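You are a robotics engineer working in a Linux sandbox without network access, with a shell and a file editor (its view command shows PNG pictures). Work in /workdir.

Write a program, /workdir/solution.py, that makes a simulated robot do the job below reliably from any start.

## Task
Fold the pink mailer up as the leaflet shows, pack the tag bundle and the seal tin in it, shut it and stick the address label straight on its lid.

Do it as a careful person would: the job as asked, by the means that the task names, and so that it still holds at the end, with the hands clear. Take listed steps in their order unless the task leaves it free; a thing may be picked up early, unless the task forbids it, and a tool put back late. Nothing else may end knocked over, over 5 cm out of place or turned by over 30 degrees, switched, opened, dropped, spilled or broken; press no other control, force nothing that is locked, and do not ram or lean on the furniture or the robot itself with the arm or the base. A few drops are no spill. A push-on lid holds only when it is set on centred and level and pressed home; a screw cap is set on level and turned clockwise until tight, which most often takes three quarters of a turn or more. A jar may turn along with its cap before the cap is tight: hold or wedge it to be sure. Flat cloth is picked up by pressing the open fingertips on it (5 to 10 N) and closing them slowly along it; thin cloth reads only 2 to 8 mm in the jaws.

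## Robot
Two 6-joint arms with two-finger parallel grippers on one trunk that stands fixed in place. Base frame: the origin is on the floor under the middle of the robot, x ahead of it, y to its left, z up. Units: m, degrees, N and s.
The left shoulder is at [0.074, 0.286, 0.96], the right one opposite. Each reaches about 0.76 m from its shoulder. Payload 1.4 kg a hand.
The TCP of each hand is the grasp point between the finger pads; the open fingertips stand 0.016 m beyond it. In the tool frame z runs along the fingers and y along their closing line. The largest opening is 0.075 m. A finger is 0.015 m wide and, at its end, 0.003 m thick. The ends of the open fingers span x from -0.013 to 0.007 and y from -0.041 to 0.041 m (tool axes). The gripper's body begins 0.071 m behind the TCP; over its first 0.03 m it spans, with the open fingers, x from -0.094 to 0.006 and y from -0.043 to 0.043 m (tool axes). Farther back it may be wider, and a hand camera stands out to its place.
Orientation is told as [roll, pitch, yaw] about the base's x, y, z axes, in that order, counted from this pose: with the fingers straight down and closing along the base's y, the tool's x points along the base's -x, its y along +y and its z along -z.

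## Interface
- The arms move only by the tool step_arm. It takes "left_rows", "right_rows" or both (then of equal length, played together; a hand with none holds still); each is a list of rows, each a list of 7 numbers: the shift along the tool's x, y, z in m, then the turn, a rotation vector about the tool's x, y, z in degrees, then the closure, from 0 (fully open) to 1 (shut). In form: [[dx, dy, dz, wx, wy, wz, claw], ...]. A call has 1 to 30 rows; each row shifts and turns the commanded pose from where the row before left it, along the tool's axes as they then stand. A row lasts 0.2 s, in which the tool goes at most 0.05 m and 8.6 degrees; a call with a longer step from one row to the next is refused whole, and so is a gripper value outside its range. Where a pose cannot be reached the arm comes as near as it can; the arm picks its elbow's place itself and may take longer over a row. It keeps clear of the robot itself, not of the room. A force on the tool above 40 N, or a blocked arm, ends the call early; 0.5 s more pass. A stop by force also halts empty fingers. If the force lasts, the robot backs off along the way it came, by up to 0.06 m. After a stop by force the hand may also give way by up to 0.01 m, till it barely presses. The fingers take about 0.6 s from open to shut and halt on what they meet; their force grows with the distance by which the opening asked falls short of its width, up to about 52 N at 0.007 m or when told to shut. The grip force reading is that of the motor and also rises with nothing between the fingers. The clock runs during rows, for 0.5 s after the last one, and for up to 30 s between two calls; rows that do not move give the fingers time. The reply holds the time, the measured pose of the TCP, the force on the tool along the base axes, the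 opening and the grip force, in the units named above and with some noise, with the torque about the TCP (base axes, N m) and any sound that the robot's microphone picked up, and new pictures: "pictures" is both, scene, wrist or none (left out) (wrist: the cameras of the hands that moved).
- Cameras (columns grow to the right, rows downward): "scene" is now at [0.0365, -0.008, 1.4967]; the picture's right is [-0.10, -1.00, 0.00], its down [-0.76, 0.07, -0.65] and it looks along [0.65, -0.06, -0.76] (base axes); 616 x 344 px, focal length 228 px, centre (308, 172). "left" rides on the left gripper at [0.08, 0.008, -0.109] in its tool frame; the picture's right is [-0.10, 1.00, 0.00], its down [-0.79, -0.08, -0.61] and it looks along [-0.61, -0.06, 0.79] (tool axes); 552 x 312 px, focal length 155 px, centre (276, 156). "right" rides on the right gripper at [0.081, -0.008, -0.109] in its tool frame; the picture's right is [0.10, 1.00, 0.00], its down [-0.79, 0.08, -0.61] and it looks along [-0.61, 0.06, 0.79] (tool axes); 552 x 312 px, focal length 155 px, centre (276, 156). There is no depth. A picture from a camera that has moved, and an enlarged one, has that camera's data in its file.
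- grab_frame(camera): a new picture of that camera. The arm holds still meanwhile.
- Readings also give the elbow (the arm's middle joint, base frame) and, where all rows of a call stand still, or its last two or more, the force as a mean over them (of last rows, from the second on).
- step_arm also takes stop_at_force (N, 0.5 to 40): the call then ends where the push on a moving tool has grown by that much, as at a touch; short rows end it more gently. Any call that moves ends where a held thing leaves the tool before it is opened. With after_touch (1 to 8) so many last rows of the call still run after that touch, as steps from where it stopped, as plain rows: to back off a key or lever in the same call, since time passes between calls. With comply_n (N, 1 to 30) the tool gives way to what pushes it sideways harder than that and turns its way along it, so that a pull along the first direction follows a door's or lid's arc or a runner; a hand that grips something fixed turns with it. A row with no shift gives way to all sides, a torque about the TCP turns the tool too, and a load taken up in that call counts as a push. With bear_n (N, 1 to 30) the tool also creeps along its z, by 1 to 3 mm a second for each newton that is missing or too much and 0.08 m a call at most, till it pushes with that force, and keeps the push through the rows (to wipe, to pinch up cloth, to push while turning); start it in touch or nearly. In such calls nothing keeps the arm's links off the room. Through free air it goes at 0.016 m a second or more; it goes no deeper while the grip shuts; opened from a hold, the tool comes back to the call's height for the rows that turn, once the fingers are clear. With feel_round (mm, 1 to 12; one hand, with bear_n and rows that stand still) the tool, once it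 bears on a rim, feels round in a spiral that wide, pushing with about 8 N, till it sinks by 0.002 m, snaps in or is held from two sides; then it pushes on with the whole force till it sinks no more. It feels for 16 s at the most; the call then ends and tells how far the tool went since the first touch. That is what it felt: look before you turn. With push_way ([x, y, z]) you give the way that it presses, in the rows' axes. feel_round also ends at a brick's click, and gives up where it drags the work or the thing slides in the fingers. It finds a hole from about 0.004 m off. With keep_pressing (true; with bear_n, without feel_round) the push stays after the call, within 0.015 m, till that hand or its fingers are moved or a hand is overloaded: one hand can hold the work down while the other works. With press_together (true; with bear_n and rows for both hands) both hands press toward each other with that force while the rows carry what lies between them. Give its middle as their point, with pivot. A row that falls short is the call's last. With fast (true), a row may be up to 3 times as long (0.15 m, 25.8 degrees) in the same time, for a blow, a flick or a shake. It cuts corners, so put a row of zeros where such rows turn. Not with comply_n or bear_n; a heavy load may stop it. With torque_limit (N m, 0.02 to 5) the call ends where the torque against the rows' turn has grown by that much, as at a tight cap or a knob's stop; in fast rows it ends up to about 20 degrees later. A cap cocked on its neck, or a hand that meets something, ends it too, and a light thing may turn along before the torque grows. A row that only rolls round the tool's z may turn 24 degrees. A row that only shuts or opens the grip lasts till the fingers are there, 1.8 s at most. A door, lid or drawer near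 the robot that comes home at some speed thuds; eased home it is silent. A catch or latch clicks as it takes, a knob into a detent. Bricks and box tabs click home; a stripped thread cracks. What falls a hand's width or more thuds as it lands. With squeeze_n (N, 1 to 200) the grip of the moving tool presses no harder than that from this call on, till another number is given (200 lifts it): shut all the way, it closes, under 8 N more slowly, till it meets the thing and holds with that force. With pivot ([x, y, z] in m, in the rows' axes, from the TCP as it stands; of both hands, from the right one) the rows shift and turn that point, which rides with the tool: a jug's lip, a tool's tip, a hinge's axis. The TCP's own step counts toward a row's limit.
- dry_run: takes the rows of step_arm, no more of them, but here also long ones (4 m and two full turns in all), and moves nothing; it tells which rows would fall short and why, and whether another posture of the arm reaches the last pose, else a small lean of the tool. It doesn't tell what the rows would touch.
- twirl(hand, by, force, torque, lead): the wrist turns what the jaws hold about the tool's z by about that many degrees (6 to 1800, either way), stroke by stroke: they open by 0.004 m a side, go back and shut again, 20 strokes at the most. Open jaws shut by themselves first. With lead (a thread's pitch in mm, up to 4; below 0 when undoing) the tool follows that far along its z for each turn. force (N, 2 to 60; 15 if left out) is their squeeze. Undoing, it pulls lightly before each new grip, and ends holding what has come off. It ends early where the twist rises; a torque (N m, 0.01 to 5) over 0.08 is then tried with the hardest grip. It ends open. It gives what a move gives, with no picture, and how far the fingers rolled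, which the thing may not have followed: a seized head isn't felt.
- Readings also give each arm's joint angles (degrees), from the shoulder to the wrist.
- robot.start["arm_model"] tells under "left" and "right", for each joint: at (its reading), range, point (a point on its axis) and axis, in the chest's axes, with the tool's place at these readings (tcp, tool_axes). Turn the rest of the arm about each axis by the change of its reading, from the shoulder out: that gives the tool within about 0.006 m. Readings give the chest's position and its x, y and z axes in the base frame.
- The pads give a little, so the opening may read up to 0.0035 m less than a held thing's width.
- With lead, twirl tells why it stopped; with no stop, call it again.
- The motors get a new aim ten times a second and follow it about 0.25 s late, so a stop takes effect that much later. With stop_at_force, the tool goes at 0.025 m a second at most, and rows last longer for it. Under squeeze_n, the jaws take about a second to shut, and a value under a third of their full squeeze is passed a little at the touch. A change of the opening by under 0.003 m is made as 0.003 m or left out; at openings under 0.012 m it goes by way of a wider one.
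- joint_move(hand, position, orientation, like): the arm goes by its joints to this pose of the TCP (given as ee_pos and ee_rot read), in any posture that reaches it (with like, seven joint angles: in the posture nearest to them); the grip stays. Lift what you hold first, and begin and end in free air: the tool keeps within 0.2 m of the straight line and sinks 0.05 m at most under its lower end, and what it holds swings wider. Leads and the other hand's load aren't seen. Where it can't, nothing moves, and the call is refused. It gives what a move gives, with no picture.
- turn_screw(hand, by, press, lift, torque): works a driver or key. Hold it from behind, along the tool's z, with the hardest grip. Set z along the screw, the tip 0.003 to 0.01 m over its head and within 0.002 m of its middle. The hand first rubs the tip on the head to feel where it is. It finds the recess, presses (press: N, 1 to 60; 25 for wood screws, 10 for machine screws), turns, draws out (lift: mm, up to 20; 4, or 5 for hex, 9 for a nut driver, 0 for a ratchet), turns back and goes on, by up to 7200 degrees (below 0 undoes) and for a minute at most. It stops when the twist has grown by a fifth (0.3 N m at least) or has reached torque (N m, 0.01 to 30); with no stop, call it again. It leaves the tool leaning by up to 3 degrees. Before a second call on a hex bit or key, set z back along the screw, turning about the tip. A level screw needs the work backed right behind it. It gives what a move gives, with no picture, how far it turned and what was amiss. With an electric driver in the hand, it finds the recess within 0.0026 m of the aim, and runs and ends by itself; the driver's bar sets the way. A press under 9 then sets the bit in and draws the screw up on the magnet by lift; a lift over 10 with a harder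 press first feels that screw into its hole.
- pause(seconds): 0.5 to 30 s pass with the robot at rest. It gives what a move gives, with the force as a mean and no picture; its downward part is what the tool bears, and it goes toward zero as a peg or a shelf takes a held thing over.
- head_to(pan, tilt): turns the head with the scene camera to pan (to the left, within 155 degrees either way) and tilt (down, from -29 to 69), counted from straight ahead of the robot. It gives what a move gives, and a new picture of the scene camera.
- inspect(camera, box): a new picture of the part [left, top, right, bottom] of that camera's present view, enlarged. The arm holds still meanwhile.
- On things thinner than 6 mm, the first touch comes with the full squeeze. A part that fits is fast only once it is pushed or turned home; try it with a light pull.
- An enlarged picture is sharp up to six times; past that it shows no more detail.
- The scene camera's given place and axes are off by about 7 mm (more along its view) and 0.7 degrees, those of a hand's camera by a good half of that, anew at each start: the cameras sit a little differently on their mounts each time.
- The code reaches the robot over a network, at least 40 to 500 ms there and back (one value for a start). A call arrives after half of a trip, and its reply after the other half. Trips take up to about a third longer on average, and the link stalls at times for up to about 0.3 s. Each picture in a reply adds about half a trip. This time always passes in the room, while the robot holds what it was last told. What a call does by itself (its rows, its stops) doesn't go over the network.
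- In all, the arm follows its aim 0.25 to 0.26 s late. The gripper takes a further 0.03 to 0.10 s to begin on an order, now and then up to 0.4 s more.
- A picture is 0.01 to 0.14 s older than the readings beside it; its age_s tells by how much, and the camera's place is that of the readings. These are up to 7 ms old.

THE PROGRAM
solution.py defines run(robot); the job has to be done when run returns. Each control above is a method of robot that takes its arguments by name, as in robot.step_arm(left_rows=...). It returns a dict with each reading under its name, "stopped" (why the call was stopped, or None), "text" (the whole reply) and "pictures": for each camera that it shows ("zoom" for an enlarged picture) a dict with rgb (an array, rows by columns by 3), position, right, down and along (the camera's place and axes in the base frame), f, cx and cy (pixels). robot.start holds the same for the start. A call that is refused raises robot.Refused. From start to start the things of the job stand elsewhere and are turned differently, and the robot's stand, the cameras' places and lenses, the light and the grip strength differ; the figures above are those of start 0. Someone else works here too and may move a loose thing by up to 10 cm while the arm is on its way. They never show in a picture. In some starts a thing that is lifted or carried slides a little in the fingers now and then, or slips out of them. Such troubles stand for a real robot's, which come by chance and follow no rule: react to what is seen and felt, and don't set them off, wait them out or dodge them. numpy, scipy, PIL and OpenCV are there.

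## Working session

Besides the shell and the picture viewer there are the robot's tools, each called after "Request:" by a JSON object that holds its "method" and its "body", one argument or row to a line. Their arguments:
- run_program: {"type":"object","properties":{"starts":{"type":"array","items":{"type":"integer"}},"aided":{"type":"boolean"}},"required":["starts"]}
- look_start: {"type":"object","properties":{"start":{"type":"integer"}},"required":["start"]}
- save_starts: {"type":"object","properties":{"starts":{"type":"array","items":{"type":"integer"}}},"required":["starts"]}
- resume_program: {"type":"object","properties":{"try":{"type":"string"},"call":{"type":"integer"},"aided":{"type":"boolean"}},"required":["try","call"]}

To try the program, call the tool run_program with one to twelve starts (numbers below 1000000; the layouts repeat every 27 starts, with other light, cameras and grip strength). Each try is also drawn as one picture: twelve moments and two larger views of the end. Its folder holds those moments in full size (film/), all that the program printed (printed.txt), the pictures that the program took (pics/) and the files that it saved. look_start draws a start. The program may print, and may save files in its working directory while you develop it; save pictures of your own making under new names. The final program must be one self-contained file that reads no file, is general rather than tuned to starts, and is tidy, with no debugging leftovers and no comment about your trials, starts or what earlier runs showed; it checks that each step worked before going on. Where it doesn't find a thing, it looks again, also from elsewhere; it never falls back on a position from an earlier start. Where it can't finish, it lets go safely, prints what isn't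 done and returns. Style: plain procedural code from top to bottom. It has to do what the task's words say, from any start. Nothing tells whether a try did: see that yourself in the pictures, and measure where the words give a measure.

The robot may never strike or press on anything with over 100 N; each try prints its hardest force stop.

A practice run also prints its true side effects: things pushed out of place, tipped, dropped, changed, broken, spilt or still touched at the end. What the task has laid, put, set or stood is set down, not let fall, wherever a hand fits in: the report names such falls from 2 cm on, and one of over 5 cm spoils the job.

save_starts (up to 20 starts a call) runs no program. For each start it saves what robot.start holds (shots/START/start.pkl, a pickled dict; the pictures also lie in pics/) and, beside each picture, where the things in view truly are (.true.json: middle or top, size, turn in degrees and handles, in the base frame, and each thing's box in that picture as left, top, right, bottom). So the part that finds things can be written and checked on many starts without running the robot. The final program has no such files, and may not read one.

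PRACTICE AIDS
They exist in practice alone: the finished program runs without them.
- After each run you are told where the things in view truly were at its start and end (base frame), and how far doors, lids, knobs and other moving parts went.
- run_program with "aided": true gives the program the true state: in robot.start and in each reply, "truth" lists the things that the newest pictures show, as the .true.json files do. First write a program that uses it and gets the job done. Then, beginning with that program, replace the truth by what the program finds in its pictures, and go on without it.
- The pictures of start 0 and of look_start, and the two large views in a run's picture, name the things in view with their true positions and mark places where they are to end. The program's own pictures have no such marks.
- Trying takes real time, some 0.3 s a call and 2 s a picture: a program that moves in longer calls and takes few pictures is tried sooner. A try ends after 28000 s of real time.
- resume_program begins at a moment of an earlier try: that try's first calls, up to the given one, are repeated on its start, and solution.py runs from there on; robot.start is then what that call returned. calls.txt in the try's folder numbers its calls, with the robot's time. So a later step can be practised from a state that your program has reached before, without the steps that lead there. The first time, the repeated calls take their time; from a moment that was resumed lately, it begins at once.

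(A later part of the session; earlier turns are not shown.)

View /tmp/m.png

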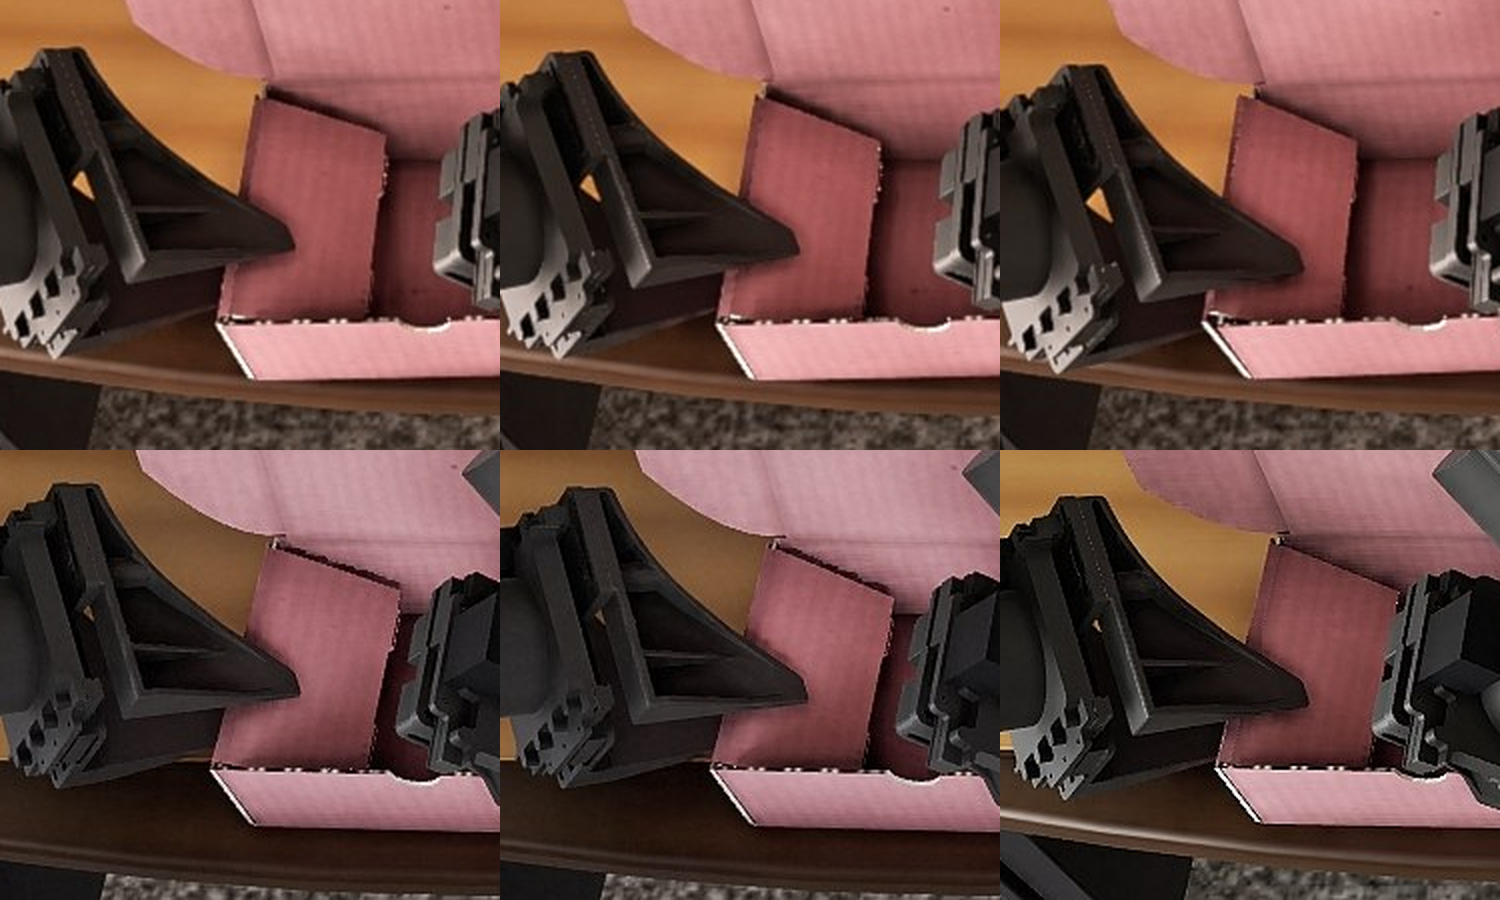

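```bash
cd /workdir; wc -l src/*.py; cat src/i_fold.py
```

```text
    37 src/a_base.py
   136 src/b_arm.py
    82 src/c_box.py
   118 src/d_see.py
    87 src/e_plan.py
    53 src/f_cal.py
   112 src/g_room.py
   202 src/h_acts.py
   345 src/i_fold.py
   162 src/j_pack.py
    67 src/k_shut.py
    84 src/l_label.py
     8 src/m_run.py
  1493 total
#= Getting ready
def survey():
    """Find the feeder, the desk's edge and the free room."""
    cam=S['head']=snapshot(); rough=locate('label',cam,(0.55,-0.2,FEEDER_TOP),0.3)
    S['label']=locate('label',snapshot(rough['p'],0.13),rough['p'],0.02); S['edge']=front_edge(cam); map_desk(cam)
    log_survey(cam)
    if S['label']['score']<0.9: raise RuntimeError('cannot see the label')
def measure():
    """Learn the flaws of the arms and cameras from views of the flat blank."""
    for _ in range(3):
        rest_head(S['box']); before=S['box']; views=[]
        for hand in HANDS:
            for stance in sorted(viewpoints(hand,spot(before,'base',0,40),10),key=lambda stance:joints(hand,*stance[:2])[5]): travel(hand,stance,0.05); views.append(hand_view(hand))
            park(hand)
        look()
        if np.linalg.norm(S['box']['p']-before['p'])>0.004: continue
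        flaws,S['box'],count=flaws_from(views,before); log_flaws(views,before,flaws,count)
        if count>=6 and rest_head(S['box']): break
    else: raise RuntimeError('could not measure the arms against the mailer')
    for hand in HANDS: S[hand]['flaws']=flaws[hand]
    survey(); look()
def get_ready():
    """Clear the view, find the mailer, and measure on it where both arms see it well."""
    S['box']=dict(lying_at(0.45,0.1,-90),**dict.fromkeys(CREASES,0)); S['head flaw']=(np.zeros(6),Z); park()
    S['reply']=S['robot'].head_to(pan=0,tilt=58); S['head']=snapshot(); S['box']=find_mailer(S['box'],S['head']); survey(); measure()
    if np.linalg.norm(spot(S['box'],'base',0,40)-shoulder('right'))>0.7:
        goal=edge_station(); insist('slide the blank nearer',lambda:off_goal(goal)[0]<4,nudge,goal,tries=10); measure()
#= Sliding the mailer on the desk
def planar(points): return points[...,0]+1j*points[...,1]
def footprint():
    """The rim of the flat or the folded mailer, its outward directions, and points all over it."""
    if S['locked']: return planar(BORDER[OWNER==0]),planar(OUTWARD[OWNER==0]),planar(POINTS['base'])
    return planar(BORDER),planar(OUTWARD),planar(np.concatenate(list(POINTS.values())))
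def shoves():
    """Pushes on the mailer's rim, each with the pole that it turns the mailer about, and how far."""
    point,outward,solid=footprint(); centre=solid.mean(); radius=np.abs(solid-centre).mean()
    free=np.abs((point+0.016*outward)[:,None]-solid).min(1)>0.0148
    if S['locked']: free&=np.abs(point[:,None]-planar(PANELS['base']['outline'])).min(1)>0.014
    choices=np.broadcast_arrays(point[free][1::3,None,None],outward[free][1::3,None,None],np.radians([-16,0,16])[:,None],np.array([0.007,0.014,0.026,0.045,0.07,0.1]))
    point,outward,slant,length=(a.ravel() for a in choices); force=-outward*np.exp(1j*slant)
    spin=(np.conj(point-centre)*force).imag/radius**2+1e-6; pole=centre+1j*force/spin
    return point,outward,pole,np.sign(spin)*length/np.abs(point-pole)
def misplacement(place,facing,goal,rim):
    """How far the mailer is from a goal (place, facing, slack), 1 being near, and how tight it lies."""
    rim=place[...,None]+facing[...,None]*rim; tight=np.maximum(0,0.025-space(rim)).max(-1); off=(place-goal[0])/goal[1]; slack=goal[2]
    if S['locked']: tight=tight+np.maximum(0,S['edge'][1]+0.005-(rim/planar(S['edge'][0])).real).max(-1)
    return np.sqrt((off.real/slack[0])**2+(off.imag/slack[1])**2+(np.angle(facing/goal[1])/slack[2])**2)+tight*200,tight
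def edge_station():
    """Where the blank's front wall juts over the desk's edge and its sides lie free."""
    inward=planar(S['edge'][0]); places=inward*(S['edge'][1]+0.06+1j*np.arange(0.11,0.26,0.01))
    tight=np.maximum(0,0.035-space(places[:,None]-1j*inward*planar(BORDER))).max(1)
    return places[np.argmin(tight*5+np.abs(places.imag-0.13))],-1j*inward,(0.025,0.008,0.07)
def off_goal(goal): return misplacement(planar(S['box']['p']),planar(S['box']['R'][:,0]),goal,footprint()[0])
def plan_stroke(hand,points,things):
    """The shut fingertips' way through these points."""
    axes=leanings((0,22,42),6); lowest=(CORNERS@axes[:,2].T).min(0)[:,None]*Z
    costs=np.max([trouble(hand,point-lowest,axes,1,things) for point in (points[0],points[0]+0.04*Z,points[-1])],0)/2+1-axes[:,2,2]**2; k=costs.argmin()
    return costs[k],(hand,points-lowest[k],axes[k])
def stroke(hand,tips,R,most=4):
    down=0*Z if S['locked'] else -Z; end=tips[-1]-(0.014 if S['locked'] else 0.006)*unit(tips[-1]-tips[-2]); way=[(b,R,1,1.5*unit(b-a)+2*down) for a,b in zip(tips,tips[1:])]
    travel(hand,(tips[0]+0.04*Z,R,1)); go(hand,(tips[0]+0.006*Z,R,1)); settle(hand)
    go(hand,[(tips[0],R,1,down*k/2) for k in range(5)],step=0.003); follow(hand,way[:1]+way+way[-1:]*4,most)
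    log_lag(hand,'nudge')
    go(hand,[(end,R,1,down),(end+0.04*Z,R,1)])
def under_board(box): return 0 if S['locked'] else on_board(card(box)[:,:3],-0.004).sum()
def swing_clear():
    """Pin the blank under a finger, and turn it about that to draw it out from under the board."""
    box=S['box']; pivot=spot(box,'base',95,0,0.75)
    def swung(angle): return dict(box,p=pivot+turn(Z,angle)@(box['p']-pivot),R=turn(Z,angle)@box['R'])
    angle=3+min(range(0,22,3),key=lambda angle:under_board(swung(angle))); states=[swung(part) for part in np.linspace(0,angle,6)]
    points=np.array([spot(box,'base',-185,66,-0.75)]+[spot(state,'base',-185,55,-0.75) for state in states])
    pushing=affordable(plan_stroke('left',points,thinned(S['room'])),'swing the blank clear')
    hold('right',affordable(plan_press('right',[pivot],np.r_[sweep('left',[(tip,pushing[2],1) for tip in pushing[1]]),S['room']]),'pin the blank'),22)
    stroke(*pushing,8); back_off('right'); S['maybe']=[box]; S['box']=states[-1]
def nudge(goal):
    """Push the mailer once by its rim, looking two pushes ahead."""
    if under_board(S['box'])>6: return swing_clear()
    box=S['box']; place,facing=planar(box['p']),planar(box['R'][:,0]); now,tight=off_goal(goal); height,wide=(0.044,0.008) if S['locked'] else (0,0)
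    point,outward,pole,angle=shoves(); rim=np.unique(point)[::2]; spin=np.exp(1j*angle); shift=pole*(1-spin); room=thinned(S['room']); options=[]
    places,facings=place+facing*shift,facing*spin; after,tighter=misplacement(places,facings,goal,rim)
    first=np.argsort(after+1000*np.maximum(0,tighter-max(tight,0.01)))[:200]; onward=places[first,None]+facings[first,None]*shift,facings[first,None]*spin
    second=np.argsort(misplacement(*onward,goal,rim[:1])[0],1)[:,:40]; later=misplacement(*(np.take_along_axis(a,second,1) for a in onward),goal,rim)[0].min(1)
    for i,cost in sorted(zip(first,np.minimum(after[first],0.75*later+0.25*after[first]+0.3)),key=lambda pair:pair[1]):
        if cost>cheapest(options)[0]: break
        line=place+facing*np.r_[point[i]+(0.014+2*wide)*outward[i],pole[i]+(point[i]+(0.004+wide/2)*outward[i]-pole[i])*np.exp(1j*angle[i]*np.linspace(0,1,5))]
        points=np.c_[line.real,line.imag,np.full(6,DESK+height)]
        if space(line).min()<0.012 or inside_edge(points).min()<0.012: continue
        more,pushing=cheapest([plan_stroke(hand,points,room) for hand in HANDS])
        if more<4: options.append((cost+more,(i,pushing)))
    i,pushing=affordable(cheapest(options),'push the mailer',np.inf if options else 0)
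    log('nudge',pushing[0],'now %.1f'%now,np.round(point[i]*1000),'to',np.round(places[i]*1000),np.degrees(np.angle(facings[i])).round())
    stroke(*pushing); box.update(lying_at(places[i].real,places[i].imag,np.degrees(np.angle(facings[i]))))
#= Raising the back and the front wall
def over_edge(flat,tilt): return tipped(flat,-tilt,-inside_edge(flat['p']))
def see_tilted(flat):
    """Where the blank that is tilted over the desk's edge would lie if it were level, and its tilt."""
    cam=snapshot(*middle_of(flat,S['head'])); rough=max(range(0,36,2),key=lambda tilt:likeness(over_edge(flat,tilt),cam))
    def make(x): return over_edge(slid(flat,*x[:3]),x[3]),cam
    fits=[fit(make,[0,0,0,rough+more],[0.01,0.01,4,8],(16,12,8,5,3))[0] for more in (-4,0,4)]; x=max(fits,key=lambda x:likeness(*make(x)))
    log('tilted',x*[1e3,1e3,1,1]); log_picture(cam,'seesaw',make(x)[0])
    return slid(flat,*x[:3]),x[3]
def seesaw(flat,stance):
    """Press the jutting front wall down, on an arc round the desk's edge, until the lid has risen."""
    lever=-inside_edge(stance[0]); angle=16; hover('right',stance,0.006); go('right',stance,step=0.003)
    for _ in range(4):
        inward,down=direction(angle)*[-lever,lever]+[lever,0]
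        go('right',(stance[0]+(inward+0.15*down)*S['edge'][0]-down*Z,stance[1],1,-1.5*Z),step=0.003,hold=2); flat,tilt=see_tilted(flat)
        log_lag('right','seesaw')
        if tilt>=17: return flat,tilt
        angle+=min(8,21-tilt)
    raise RuntimeError('the blank did not tilt over the edge')
def wing_grip(slant): return 'left wing',np.array([-0.098,0.182,0]),turn(Z,slant)@turn(Y,-90)@turn(Z,90)@DOWN
def wing_states(flat,tilt,goal,bend,top):
    """The blank held by its wing: drawn from the edge to its goal, and with its back wall raised."""
    flat=dict(flat,**{'left wing':bend}); goal=dict(flat,p=goal['p'],R=goal['R']); path=[on_the_way(flat,goal,share) for share in (0,0.3,0.6,1)]
    drawn=[tipped(state,-angle,-min(0.113,inside_edge(state['p']))) for state,angle in zip(path,np.linspace(tilt,13,4))]
    return drawn,[dict(goal,back=angle) for angle in np.linspace(20,top,4)]
def on_the_way(a,b,share): return dict(b,**dict(zip('pR',between((a['p'],a['R']),(b['p'],b['R']),share))))
def plan_wing(flat,tilt):
    room=thinned(S['room']); options=[]
    for goal in [station(0.39,0.13,yaw) for yaw in (-80,-90,-68)]:
        tight=400*crowding(goal)
        for slant,bend,top in [(slant,bend,top) for slant in (0,8,16,26) for bend in (20,26,33) for top in (75,65,55)]:
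            grip=wing_grip(slant); drawn,arc=wing_states(flat,tilt,goal,bend,top); entry=entry_of(over_edge(flat,tilt),grip,**{'left wing':bend})
            cost=worst('left',entry+[gripping(state,grip) for state in drawn+arc],room)+tight+bend/15+(75-top)/5
            options.append((cost,(grip,entry,drawn,arc)))
    return cheapest(options)
def lift_lid():
    """Tilt the blank over the desk's edge, pinch a wing, draw it back and lift the lid by that."""
    goal=edge_station(); insist("slide the blank to the desk's edge",lambda:off_goal(goal)[0]<1.3,nudge,goal,tries=14)
    flat=S['box']; entry=affordable(plan_wing(flat,20),'pinch the wing')[1]
    things=np.r_[sweep('left',entry),raised(card(over_edge(flat,21))),S['room']]; inside=1000*inside_edge(flat['p'])
    points=[spot(flat,'base',x,max(-103,-inside-lever),0.75) for lever in (36,30,24) for x in (20,50,-30)]
    pressing=affordable(plan_press('right',points,things,(0,18,32,40,48,55)),'tilt the blank',40)
    flat,tilt=seesaw(flat,pressing); grip,entry,drawn,arc=affordable(plan_wing(flat,tilt),'pinch the wing'); S['box']=over_edge(flat,tilt)
    take('left',grip,entry); log_peek(); go('right',(pressing[0]+0.008*Z,pressing[1],1),step=0.004); back_off('right'); park('right')
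    carry('left',drawn+arc[:1]); look(others=[flat],tilt=3); seen=level(S['box'])
    arc=[dict(state,p=seen['p'],R=seen['R']) for state in arc]; grip=S['left']['grip']=grip_at(arc[0],'left wing',S['left']['goal'])
    things=np.concatenate([sweep('left',[gripping(state,grip) for state in arc]),S['room']]+[raised(card(state)) for state in arc])
    hold('right',affordable(plan_hold('right',[(50,-15),(70,-25),(110,-15)],things),'hold the blank'),height=0.015)
    carry('left',arc[1:],hold=20); log_peek(); carry('left',[dict(arc[0],back=springs_back_to(arc[-1]['back'])+4)]); release('left'); back_off('right')
def bend_back(spots,top):
    """Hold the blank down and push its back wall over to this angle, by the lid."""
    box=S['box']; box.update({'left wing':0,'back':box['back']+min(0,box['lid'])*0.7,'lid':max(0,box['lid'])}); low=dict(box,back=max(18,box['back']-6))
    top+=np.clip(springs_back_to(top)+3-box['back'],0,7)*(box['back']>72); things=np.r_[taken_by('left',plan_fold('left',low,'back',spots,top)[1]),raised(card(box))]
    holding=affordable(plan_hold('right',[(60,-25),(110,-15),(130,0),(150,0),(170,0)],things),'hold the mailer')
    plan=affordable(plan_fold('left',low,'back',spots,top,sweep('right',[holding])),'bend the back wall over',40)
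    hold('right',holding,20); enter('left',plan); bend('left',plan,1.5 if top<135 else 3); box['back']=springs_back_to(top); back_off('right')
def toward_hinge(box):
    """Far out on the lid while the push is level; near its crease, to spare that, once it is downward."""
    return np.interp(box['back'],[108,142],[208,120])
def crowding(box):
    """By how much the mailer, or the left hand that is to raise its lid, is too near to other things."""
    balls=card(box); low=balls[balls[:,2]<BOARD_TOP+0.005]; apart=cdist(np.r_[balls[:,:3],[spot(box,'base',-190,170,90)]],S['room'][:,:3])-S['room'][:,3]
    return max(0,0.03-space(planar(low)).min(),0.02-apart.min(),(0.11-apart[-1].min())/2*(box['back']<66))
def station(x,y,yaw,**angles):
    """The mailer at a place near (x, y) that leaves it on the desk and clear of other things."""
    states=[dict(S['box'],**lying_at(max(x+dx,S['edge'][1]+0.07),y+dy,yaw),**angles) for dx in (0,-0.015,-0.03,-0.045) for dy in np.arange(-0.05,0.12,0.01)]
    return min(states,key=lambda state:5*crowding(state)+np.hypot(*(state['p'][:2]-[x,y])))
def home(): return station(0.39,0.13,-80)
def lies_near(goal,reach,swing): return np.linalg.norm(S['box']['p']-goal['p'])<reach and abs(wrapped(heading(S['box']['R'])-heading(goal['R'])))<swing
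def shift_to(goal):
    """Take the open mailer by its front wall as far toward the goal as one grip allows."""
    rest=S['box']['front']; box=dict(S['box'],front=max(rest,80)); goal=dict(box,p=goal['p'],R=goal['R']); options=[]
    for share in (1,0.6,0.35):
        states=[on_the_way(box,goal,part) for part in np.linspace(0,share,5)]
        for hand in HANDS:
            cost,grip=plan_grip(hand,[-25,25],states,S['room'],(-15,0,15,35)); options.append((cost+(1-share)*8,(hand,grip,states)))
    hand,grip,states=affordable(cheapest(options),'move the mailer',40); grip_wall(hand,grip)
    carry(hand,[dict(state,p=state['p']+0.004*Z) for state in states]+states[-1:]); release(hand); S['box']['front']=rest
def bring_to(goal,reach=0.04,swing=11):
    if S['box']['front']>30: insist('move the mailer into place',lambda:lies_near(goal,reach,swing),shift_to,goal)
def at_home(action,*arguments):
    bring_to(station(0.395,0.14,-86)); action(*arguments)
def tip_onto_lid():
    flat=S['box']; top=flat['back']-8; states=[flat]+[tipped(flat,tilt,back=top) for tilt in np.linspace(0,top,5)[1:]]
    plan=affordable(plan_push('left','back',[('lid',x,y) for y in (190,160) for x in (-40,0)],states,[0,0.03,0.03,0.03,0.25],4,-1),'tip the mailer')
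    enter('left',plan); S['maybe']=[flat]; S['box']=states[-1]
    go('left',plan['way'][:-1],step=0.015); go('left',plan['way'][-1:],step=0.004); go('left',plan['leave'],step=0.015); park()
    look('back',others=[tipped(flat,top+more,back=top+more) for more in (-8,8)],tilt=5)
def raise_front():
    """Tip the mailer onto its lid, pinch the front wall, and keep that upright while setting it down."""
    if tilt_of(S['box'])<20: tip_onto_lid()
    now=S['box']; flat=level(now); options=[]
    if tilt_of(now)<20: S['box']=flat; raise RuntimeError('the mailer did not stay tipped')
    S['box']=flat; goal=home(); S['box']=now
    _,y,z=(spot(now,'front',0,-113.3)-flat['p'])@flat['R']*1000; tilt=np.arcsin(np.clip((z-57)/112,0,1))
    def over(box,grip,y,z,claw): return spot(box,'base',grip[0],y,z),box['R']@turn(Y,grip[1])@turn(Z,grip[2])@DOWN,claw
    path=[on_the_way(flat,goal,share) for share in (0.2,0.6,0.9,1)]
    for grip in [(x,lean,roll) for x in (45,-45) for lean in (0,15,30,45) for roll in (0,180)]:
        way=[over(flat,grip,y+13,z+25,0.3),over(flat,grip,y+13,z-28,0.3),over(flat,grip,y+13,z-28,1)]
        way+=[over(box,grip,56-112*np.cos(t),112*np.sin(t)+29,1) for box,t in zip(path,np.linspace(tilt,0,4))]+[over(goal,grip,-56,29,0.3),over(goal,grip,-62,85,0.3)]
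        options.append((worst('right',way,around('right'))+grip[1]/60+(grip[0]<0)/2,(grip,way)))
    grip,way=affordable(cheapest(options),'pinch the front wall')
    travel('right',way[0]); go('right',way[1]); settle('right'); S['right']['grip']=grip; go('right',way[2],hold=2); log('opening',opening('right')); log_peek()
    go('right',way[3:7],step=0.012,hold=20); log_peek(); go('right',way[7],hold=2); S['right']['grip']=None; go('right',way[8]); S['box']=dict(goal,front=48)
#= The ears
def fold_back_ear(name):
    box=S['box']; hand=name.split()[0]; s=-SIDE[hand]; other=OTHER[hand]; held=dict(box,back=min(box['back'],73)); spots=[(name,s*120,75)]
    things=np.r_[taken_by(hand,plan_fold(hand,held,name,spots,148)[1]),raised(card(held,all_but('back',*branch('lid'))))]
    prop=affordable(plan_prop(other,[-s*10,-s*30,-s*50],80,things),'prop the back wall',45)
    plan=affordable(plan_fold(hand,held,name,spots,148,sweep(other,[prop])),'fold the '+name)
    hold(other,narrowed(prop,0.45),14); go(other,[(*narrowed(prop,claw),-14*Z) for claw in np.linspace(0.45,0,5)[1:]]); S['box']=held
    enter(hand,plan); bend(hand,plan); held[name]=86; park(hand)
    go(other,(*narrowed(prop,0.45),-5*Z)); back_off(other)
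def fold_front_ear(name):
    box=S['box']; hand=name.split()[0]; s=-SIDE[hand]; other=OTHER[hand]; held=dict(box,front=80); spots=[(name,s*120,-85)]
    things=np.r_[taken_by(hand,plan_fold(hand,held,name,spots,142)[1]),raised(card(box,branch('back')))]
    grip=affordable(plan_grip(other,[s*20,-s*25,-s*40],[held,dict(box,front=90)],things),'hold the front wall')
    plan=affordable(plan_fold(hand,held,name,spots,142,sweep(other,[gripping(held,grip)])),'fold the '+name)
    grip_wall(other,grip); carry(other,[held],12); enter(hand,plan); bend(hand,plan); S['box'][name]=86; park(hand)
    release(other); S['box']['front']=max(box['front'],55)
def fold_flap(name):
    """Hold the tray, whose walls stand firm by now, and bend an ear or a wing over."""
    box=S['box']; hand=name.split()[0]; s=-SIDE[hand]; other=OTHER[hand]; top=151+5*(box[name]>80) if 'wing' in name else 146
    spots=[(name,s*x,y) for x,y in {'wing':[(114,158),(111,152)],'back':[(120,75),(114,80)],'front':[(120,-85),(114,-85)]}[name.split()[1]]]
    things=np.r_[taken_by(hand,plan_fold(hand,box,name,spots,top)[1]),raised(card(box,branch('lid')))]
    grip=affordable(cheapest([plan_grip(other,[-s*20,-s*35],[box],things,(0,15,25,35)),plan_side_grip(other,[box],things)]),'hold the mailer',45)
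    plan=affordable(plan_fold(hand,box,name,spots,top,sweep(other,[gripping(box,grip)])),'fold the '+name)
    grip_wall(other,grip); carry(other,[box],14); enter(hand,plan); bend(hand,plan); S['box'][name]=90; park(hand); release(other)
def set_ear(hand,end):
    name='%s %s ear'%(hand,end); action=fold_flap if S['locked'] else fold_back_ear if end=='back' else fold_front_ear
    set_flap(name,58,80,action,[name]+['front']*(action is fold_front_ear))
def plan_ear_grip(hand,upright,things):
    """A grip on a back ear by which the back wall can be kept upright."""
    name=hand+' back ear'; box=S['box']; near=np.r_[raised(card(box,all_but(name))),S['room']]; things=thinned(things); options=[]
    for lean,roll in [(lean,roll) for lean in (25,32,39,46,53) for roll in (90,-90)]:
        grip=grip_at(upright,name,(spot(upright,name,-112*SIDE[hand],84),upright['R']@turn(X,lean)@turn(Z,roll)@DOWN))
        options.append((2*worst(hand,entry_of(box,grip,back=84),near,0.018)+worst(hand,[gripping(upright,grip)],things)+lean/60,grip))
    return cheapest(options)
def lean_lid_back():
    """Bend the lid away from the tray, so that its wings cannot catch the rising sides."""
    box=S['box']; upright=dict(box,back=90); states=[dict(upright,lid=angle) for angle in np.linspace(box['lid']+8,-54,5)]; options=[]
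    for hand,other in OTHER.items():
        if S['locked']: cost,grip=plan_grip(other,[-20,20],[box],np.r_[raised(card(states[0],branch('lid'))),S['room']])
        else: cost,grip=plan_ear_grip(other,upright,np.r_[raised(card(states[0],all_but(other+' back ear'))),S['room']])
        spots=[('lid',-SIDE[hand]*x,y) for x in (-10,25,55) for y in (205,180)]
        more,plan=plan_push(hand,'lid',spots,states,[0,0.1,0.16,0.16,0.16],1,-1,sweep(other,[gripping(upright,grip)])); options.append((cost+more,(hand,other,grip,plan)))
    hand,other,grip,plan=affordable(cheapest(options),'lean the lid back',40)
    take(other,grip,entry_of(box,grip,back=84)); carry(other,[upright],5); carry(other,[upright],14)
    enter(hand,plan); bend(hand,plan,1.5); S['box'].update(back=86,lid=-22); park(hand); release(other)
def set_lid(most,tries):
    for _ in range(tries):
        if S['box']['lid']>most: attempt('lean the lid back',at_home,lean_lid_back,moved=['back','lid'])
#= The side walls
def direction(angle): return np.array([np.cos(np.radians(angle)),np.sin(np.radians(angle))])
def straddle(box,s,upper,lean,width,push,y=-11):
    """Jaws across side s, given by the upper or inner fingertip's (x, z) and their width in mm."""
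    middle=upper+direction(-lean)*width/2
    return spot(box,'base',s*middle[0],y,middle[1]),box['R']@turn(Y,s*lean)@turn(X,29)@turn(Z,90)@DOWN,closure(width/1000),box['R']@[s*push[0],0,push[1]]
def raising(box,s,k):
    """The k-th of seven stances that lift a side from underneath."""
    angle,out,width=((14,38,0),(26,38,0),(40,38,0),(52,36,0),(64,30,30),(77,24,45),(90,20,45))[k]; normal=direction(angle+90)
    return straddle(box,s,[85.8,0]+direction(angle)*(63+out)-normal*3,55,width,normal*1.9,np.interp(angle,[14,52],[-30,-11]))
def rolling(box,s):
    """One finger stays outside the wall while the other rolls the lining over the ears."""
    way=[]
    for angle in (115,140,165,190):
        normal=direction(angle+90); way.append(straddle(box,s,[85.8,58.7]+direction(angle)*24-normal,55,45,np.minimum(normal*6,[-2,9])))
    return way
def locking(box,s):
    """Crease the rim, take the lining down inside, and pinch and rock it until its tabs click."""
    stations=[(53,53,20,(-2,-14)),(35,36,34,(0,-5)),(15,31,44,(0,-2)),(-4,28,48,(0,-1)),(-4,14,49,(0,0)),(-4,0,50,(0,0)),(3,7,50,(0,0)),(8,7,50,(0,0)),(8,0,50,(0,-2)),(0,0,50,(0,-2))]; way=[]
    for lean,ajar,depth,push in stations:
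        upper=[80.4,59]-depth*direction(90-ajar); way.append(straddle(box,s,upper,lean,max(5,(87-upper[0])/direction(lean)[0])+8*(lean>50),push))
    return way
def lifted(box):
    """The mailer held up for a finger to get under a side: only its front, while it is limp."""
    return dict(box,p=box['p']+0.04*Z) if S['locked'] else tipped(box,22,front=68)
def side_ways(hand,start,end):
    """The mailer's states and the hand's stances, from under the side to half way up."""
    s=-SIDE[hand]; states=[dict(on_the_way(start,end,share),front=88 if S['locked'] else 78) for share in (0,0.1,0.4,0.7,1)]
    way=[raising(state,s,k) for k,state in enumerate(states)]; tip,R=way[0][:2]
    return states,[(tip+start['R']@[s*x,0,z],R,1) for x,z in ((0.042,0.03),(0.042,-0.012),(0,-0.012),(0,0))],way
def side_station(hand):
    """Where to lift the mailer for a finger to get under a side, and where to close that side."""
    s=-SIDE[hand]; room=thinned(S['room']); options=[]
    for y,yaw in [(y,yaw) for y in (0.15,0.17,0.2,0.23) for yaw in (-90,-82,-98)]:
        end=dict(station(0.385,y,yaw,**{hand+' wall':50}),front=90,**{hand+' wall':S['box'][hand+' wall']}); cost=worst(hand,[drawn_back(raising(end,s,1),0.05)]+[raising(end,s,k) for k in (1,3,5,6)]+rolling(end,s)+locking(end,s),room)+abs(yaw+90)/20+abs(y-0.15)*20
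        for aside,up in [(aside,up) for aside in (0,0.04,0.08) for up in (0,0.04,0.08)[:3 if S['locked'] else 1]]:
            start=dict(end,p=end['p']+[0,-SIDE[hand]*aside,up]); _,entry,way=side_ways(hand,start,end)
            options.append((cost+worst(hand,entry+way,room)+10*(aside+up),(start,end)))
    return affordable(cheapest(options),'close the %s side'%hand)
def raise_side(hand,start,end):
    """Lift the gripped mailer, get a finger under its side and bend that up while setting it down."""
    s=-SIDE[hand]; other=OTHER[hand]; box=S['box']; states,entry,way=side_ways(hand,start,end)
    if S['locked']: carry(other,[dict(box,p=box['p']+0.02*Z),lifted(start)])
    else: carry(other,[dict(box,front=80),dict(start,front=80),tipped(start,12,front=68),lifted(start)])
    log_peek(); travel(hand,entry[0]); go(hand,entry[1:],step=0.012); carry(other,states[:1],0 if S['locked'] else 6)
    move({hand:way,other:[(*gripping(state,S[other]['grip']),-6*Z*(state['p'][2]<DESK+0.002)) for state in states]},step=0.012); carry(other,[end],14)
    follow(hand,[raising(end,s,5),raising(end,s,6)],3); go(hand,[raising(end,s,k)[:3] for k in (5,4,3,2)]); S['box'][hand+' wall']=50; back_off(hand)
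def push_upright(hand):
    box=S['box']; states=[dict(box,back=angle) for angle in np.linspace(box['back']-5,98,3)]
    plan=affordable(plan_push(hand,'back',[('lid',-SIDE[hand]*65,y) for y in (165,145,200)],states,[0,0.04,0.08],0,things=around(hand)),'push the back wall upright')
    enter(hand,plan); go(hand,plan['way'],step=0.012,hold=15); log_peek(); go(hand,plan['leave']); box['back']=85
def meeting(box,hand):
    """The way from outside a half raised side to where its lining lies over the ears."""
    s=-SIDE[hand]
    if box[hand+' rim']+box[hand+' lining']>40: way=[straddle(box,s,np.array([x,26])-70*direction(-55),55,70,(push,0)) for x,push in ((135,0),(105,-1),(88,-2))]+rolling(box,s)[2:]
    else: way=[raising(box,s,k) for k in range(int(np.clip(box[hand+' wall']/13-1.7,0,4)),7)]+rolling(box,s)
    return [drawn_back(way[0],0.05),way[0][:3]],way[1:]
def mark_closed(hand):
    S['box'].update(dict.fromkeys(side_parts(hand),90),front=88,back=88); S['locked']|={'front','back',*side_parts(hand)}
def lock_side(hand):
    """Roll the lining over the ears and rock it until its tabs click into the base."""
    box=S['box']; S['heard']=''; entry,way=meeting(box,hand); travel(hand,entry[0]); go(hand,entry[1]); settle(hand); follow(hand,way,3); log_peek()
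    way=locking(box,-SIDE[hand]); rock=[(way[6:8],0.025,2),(way[8],0.025,3),(way[9],0.025,2)]
    lay=[(way[0],0.008,12),(way[1:4],0.008,1),(way[4:6],0.002,3),*rock,*rock]; rise=[([stance[:3] for stance in way[4:0:-1]],0.008,0)]
    for part,step,rest in lay+2*(rise+lay):
        if 'click' in S['heard']: break
        go(hand,part,step=step,hold=rest)
        if rest==12: log_peek()
    log('heard',S['heard']); go(hand,(None,None,None),hold=2); log_peek(); box.update(dict.fromkeys(side_parts(hand),90),front=88,back=88)
    if 'click' in S['heard']: mark_closed(hand)
    go(hand,(None,None,closure(opening(hand)+0.02)),hold=3); go(hand,(S[hand]['goal'][0]+[0,0.01*SIDE[hand],0.064],None,None))
def stays_closed(hand):
    """Whether a side that no hand holds stands closed; if its tabs are out, it springs open."""
    parts=side_parts(hand); sprung=dict(S['box'],**dict(zip(parts,(50,42,60,80,80))),front=88 if S['locked'] else 52)
    look(*parts[:3],others=[sprung]); wall,rim,lining=(S['box'][n] for n in parts[:3])
    return wall>80 and wall+rim+lining>255
def close_side(hand):
    s=-SIDE[hand]; other=OTHER[hand]; wall,rim=side_parts(hand)[:2]
    for end in ('back','front') if S['box'][wall]<25 else (): set_ear(hand,end)
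    start,end=side_station(hand); states=[lifted(start)]+side_ways(hand,start,end)[0]+[end]
    things=np.r_[sweep(hand,[raising(end,s,4)]+rolling(end,s)+locking(end,s)),S['room']]
    grip_wall(other,affordable(plan_side_grip(other,states,things) if S['locked'] else plan_grip(other,[-s*20,-s*30,-s*40],states,things),'hold the mailer',40))
    if S['box'][wall]<25: raise_side(hand,start,end)
    else: carry(other,[dict(S['box'],front=85),dict(end,front=85),end]); carry(other,[end],14)
    park(hand); look(wall,rim,others=[dict(S['box'],**{wall:3,rim:angle}) for angle in (0,45)])
    if S['box'][wall]<25:
        # An ear that stands out keeps the wall down, so that the rim bends instead.
        S['box'].update({ear:min(S['box'][ear],74) for ear in side_parts(hand)[3:] if S['box'][rim]>15}); raise RuntimeError('the side did not rise')
    if not S['locked']: push_upright(hand)
    lock_side(hand); park(hand); release(other); park(other)
    if wall not in S['locked'] and stays_closed(hand): mark_closed(hand)
def fold_up():
    step('ready',get_ready)
    step('back',insist,'lift the lid',bent('back',17),lift_lid,moved=['back'])
    step('half',insist,'raise the back wall',bent('back',42),bend_back,[('tuck',-55,235),('lid',-68,212)],108,moved=['back'])
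    step('front',insist,'raise the front wall',bent('front',30),raise_front,moved=['front','back'])
    step('over',insist,'stand the back wall up',bent('back',84),at_home,bend_back,[('lid',-66,toward_hinge)],152,moved=['back','lid'])
    for hand in ('right','left'): step('b'+hand,set_ear,hand,'back')
    step('lean',set_lid,-9,3)
    for hand in ('right','left'): step('f'+hand,set_ear,hand,'front')
    for hand in HANDS: step('l'+hand,set_lid,3,1); step('s'+hand,insist,'close the %s side'%hand,lambda:hand+' wall' in S['locked'],close_side,hand,moved=side_parts(hand)[:3])
```

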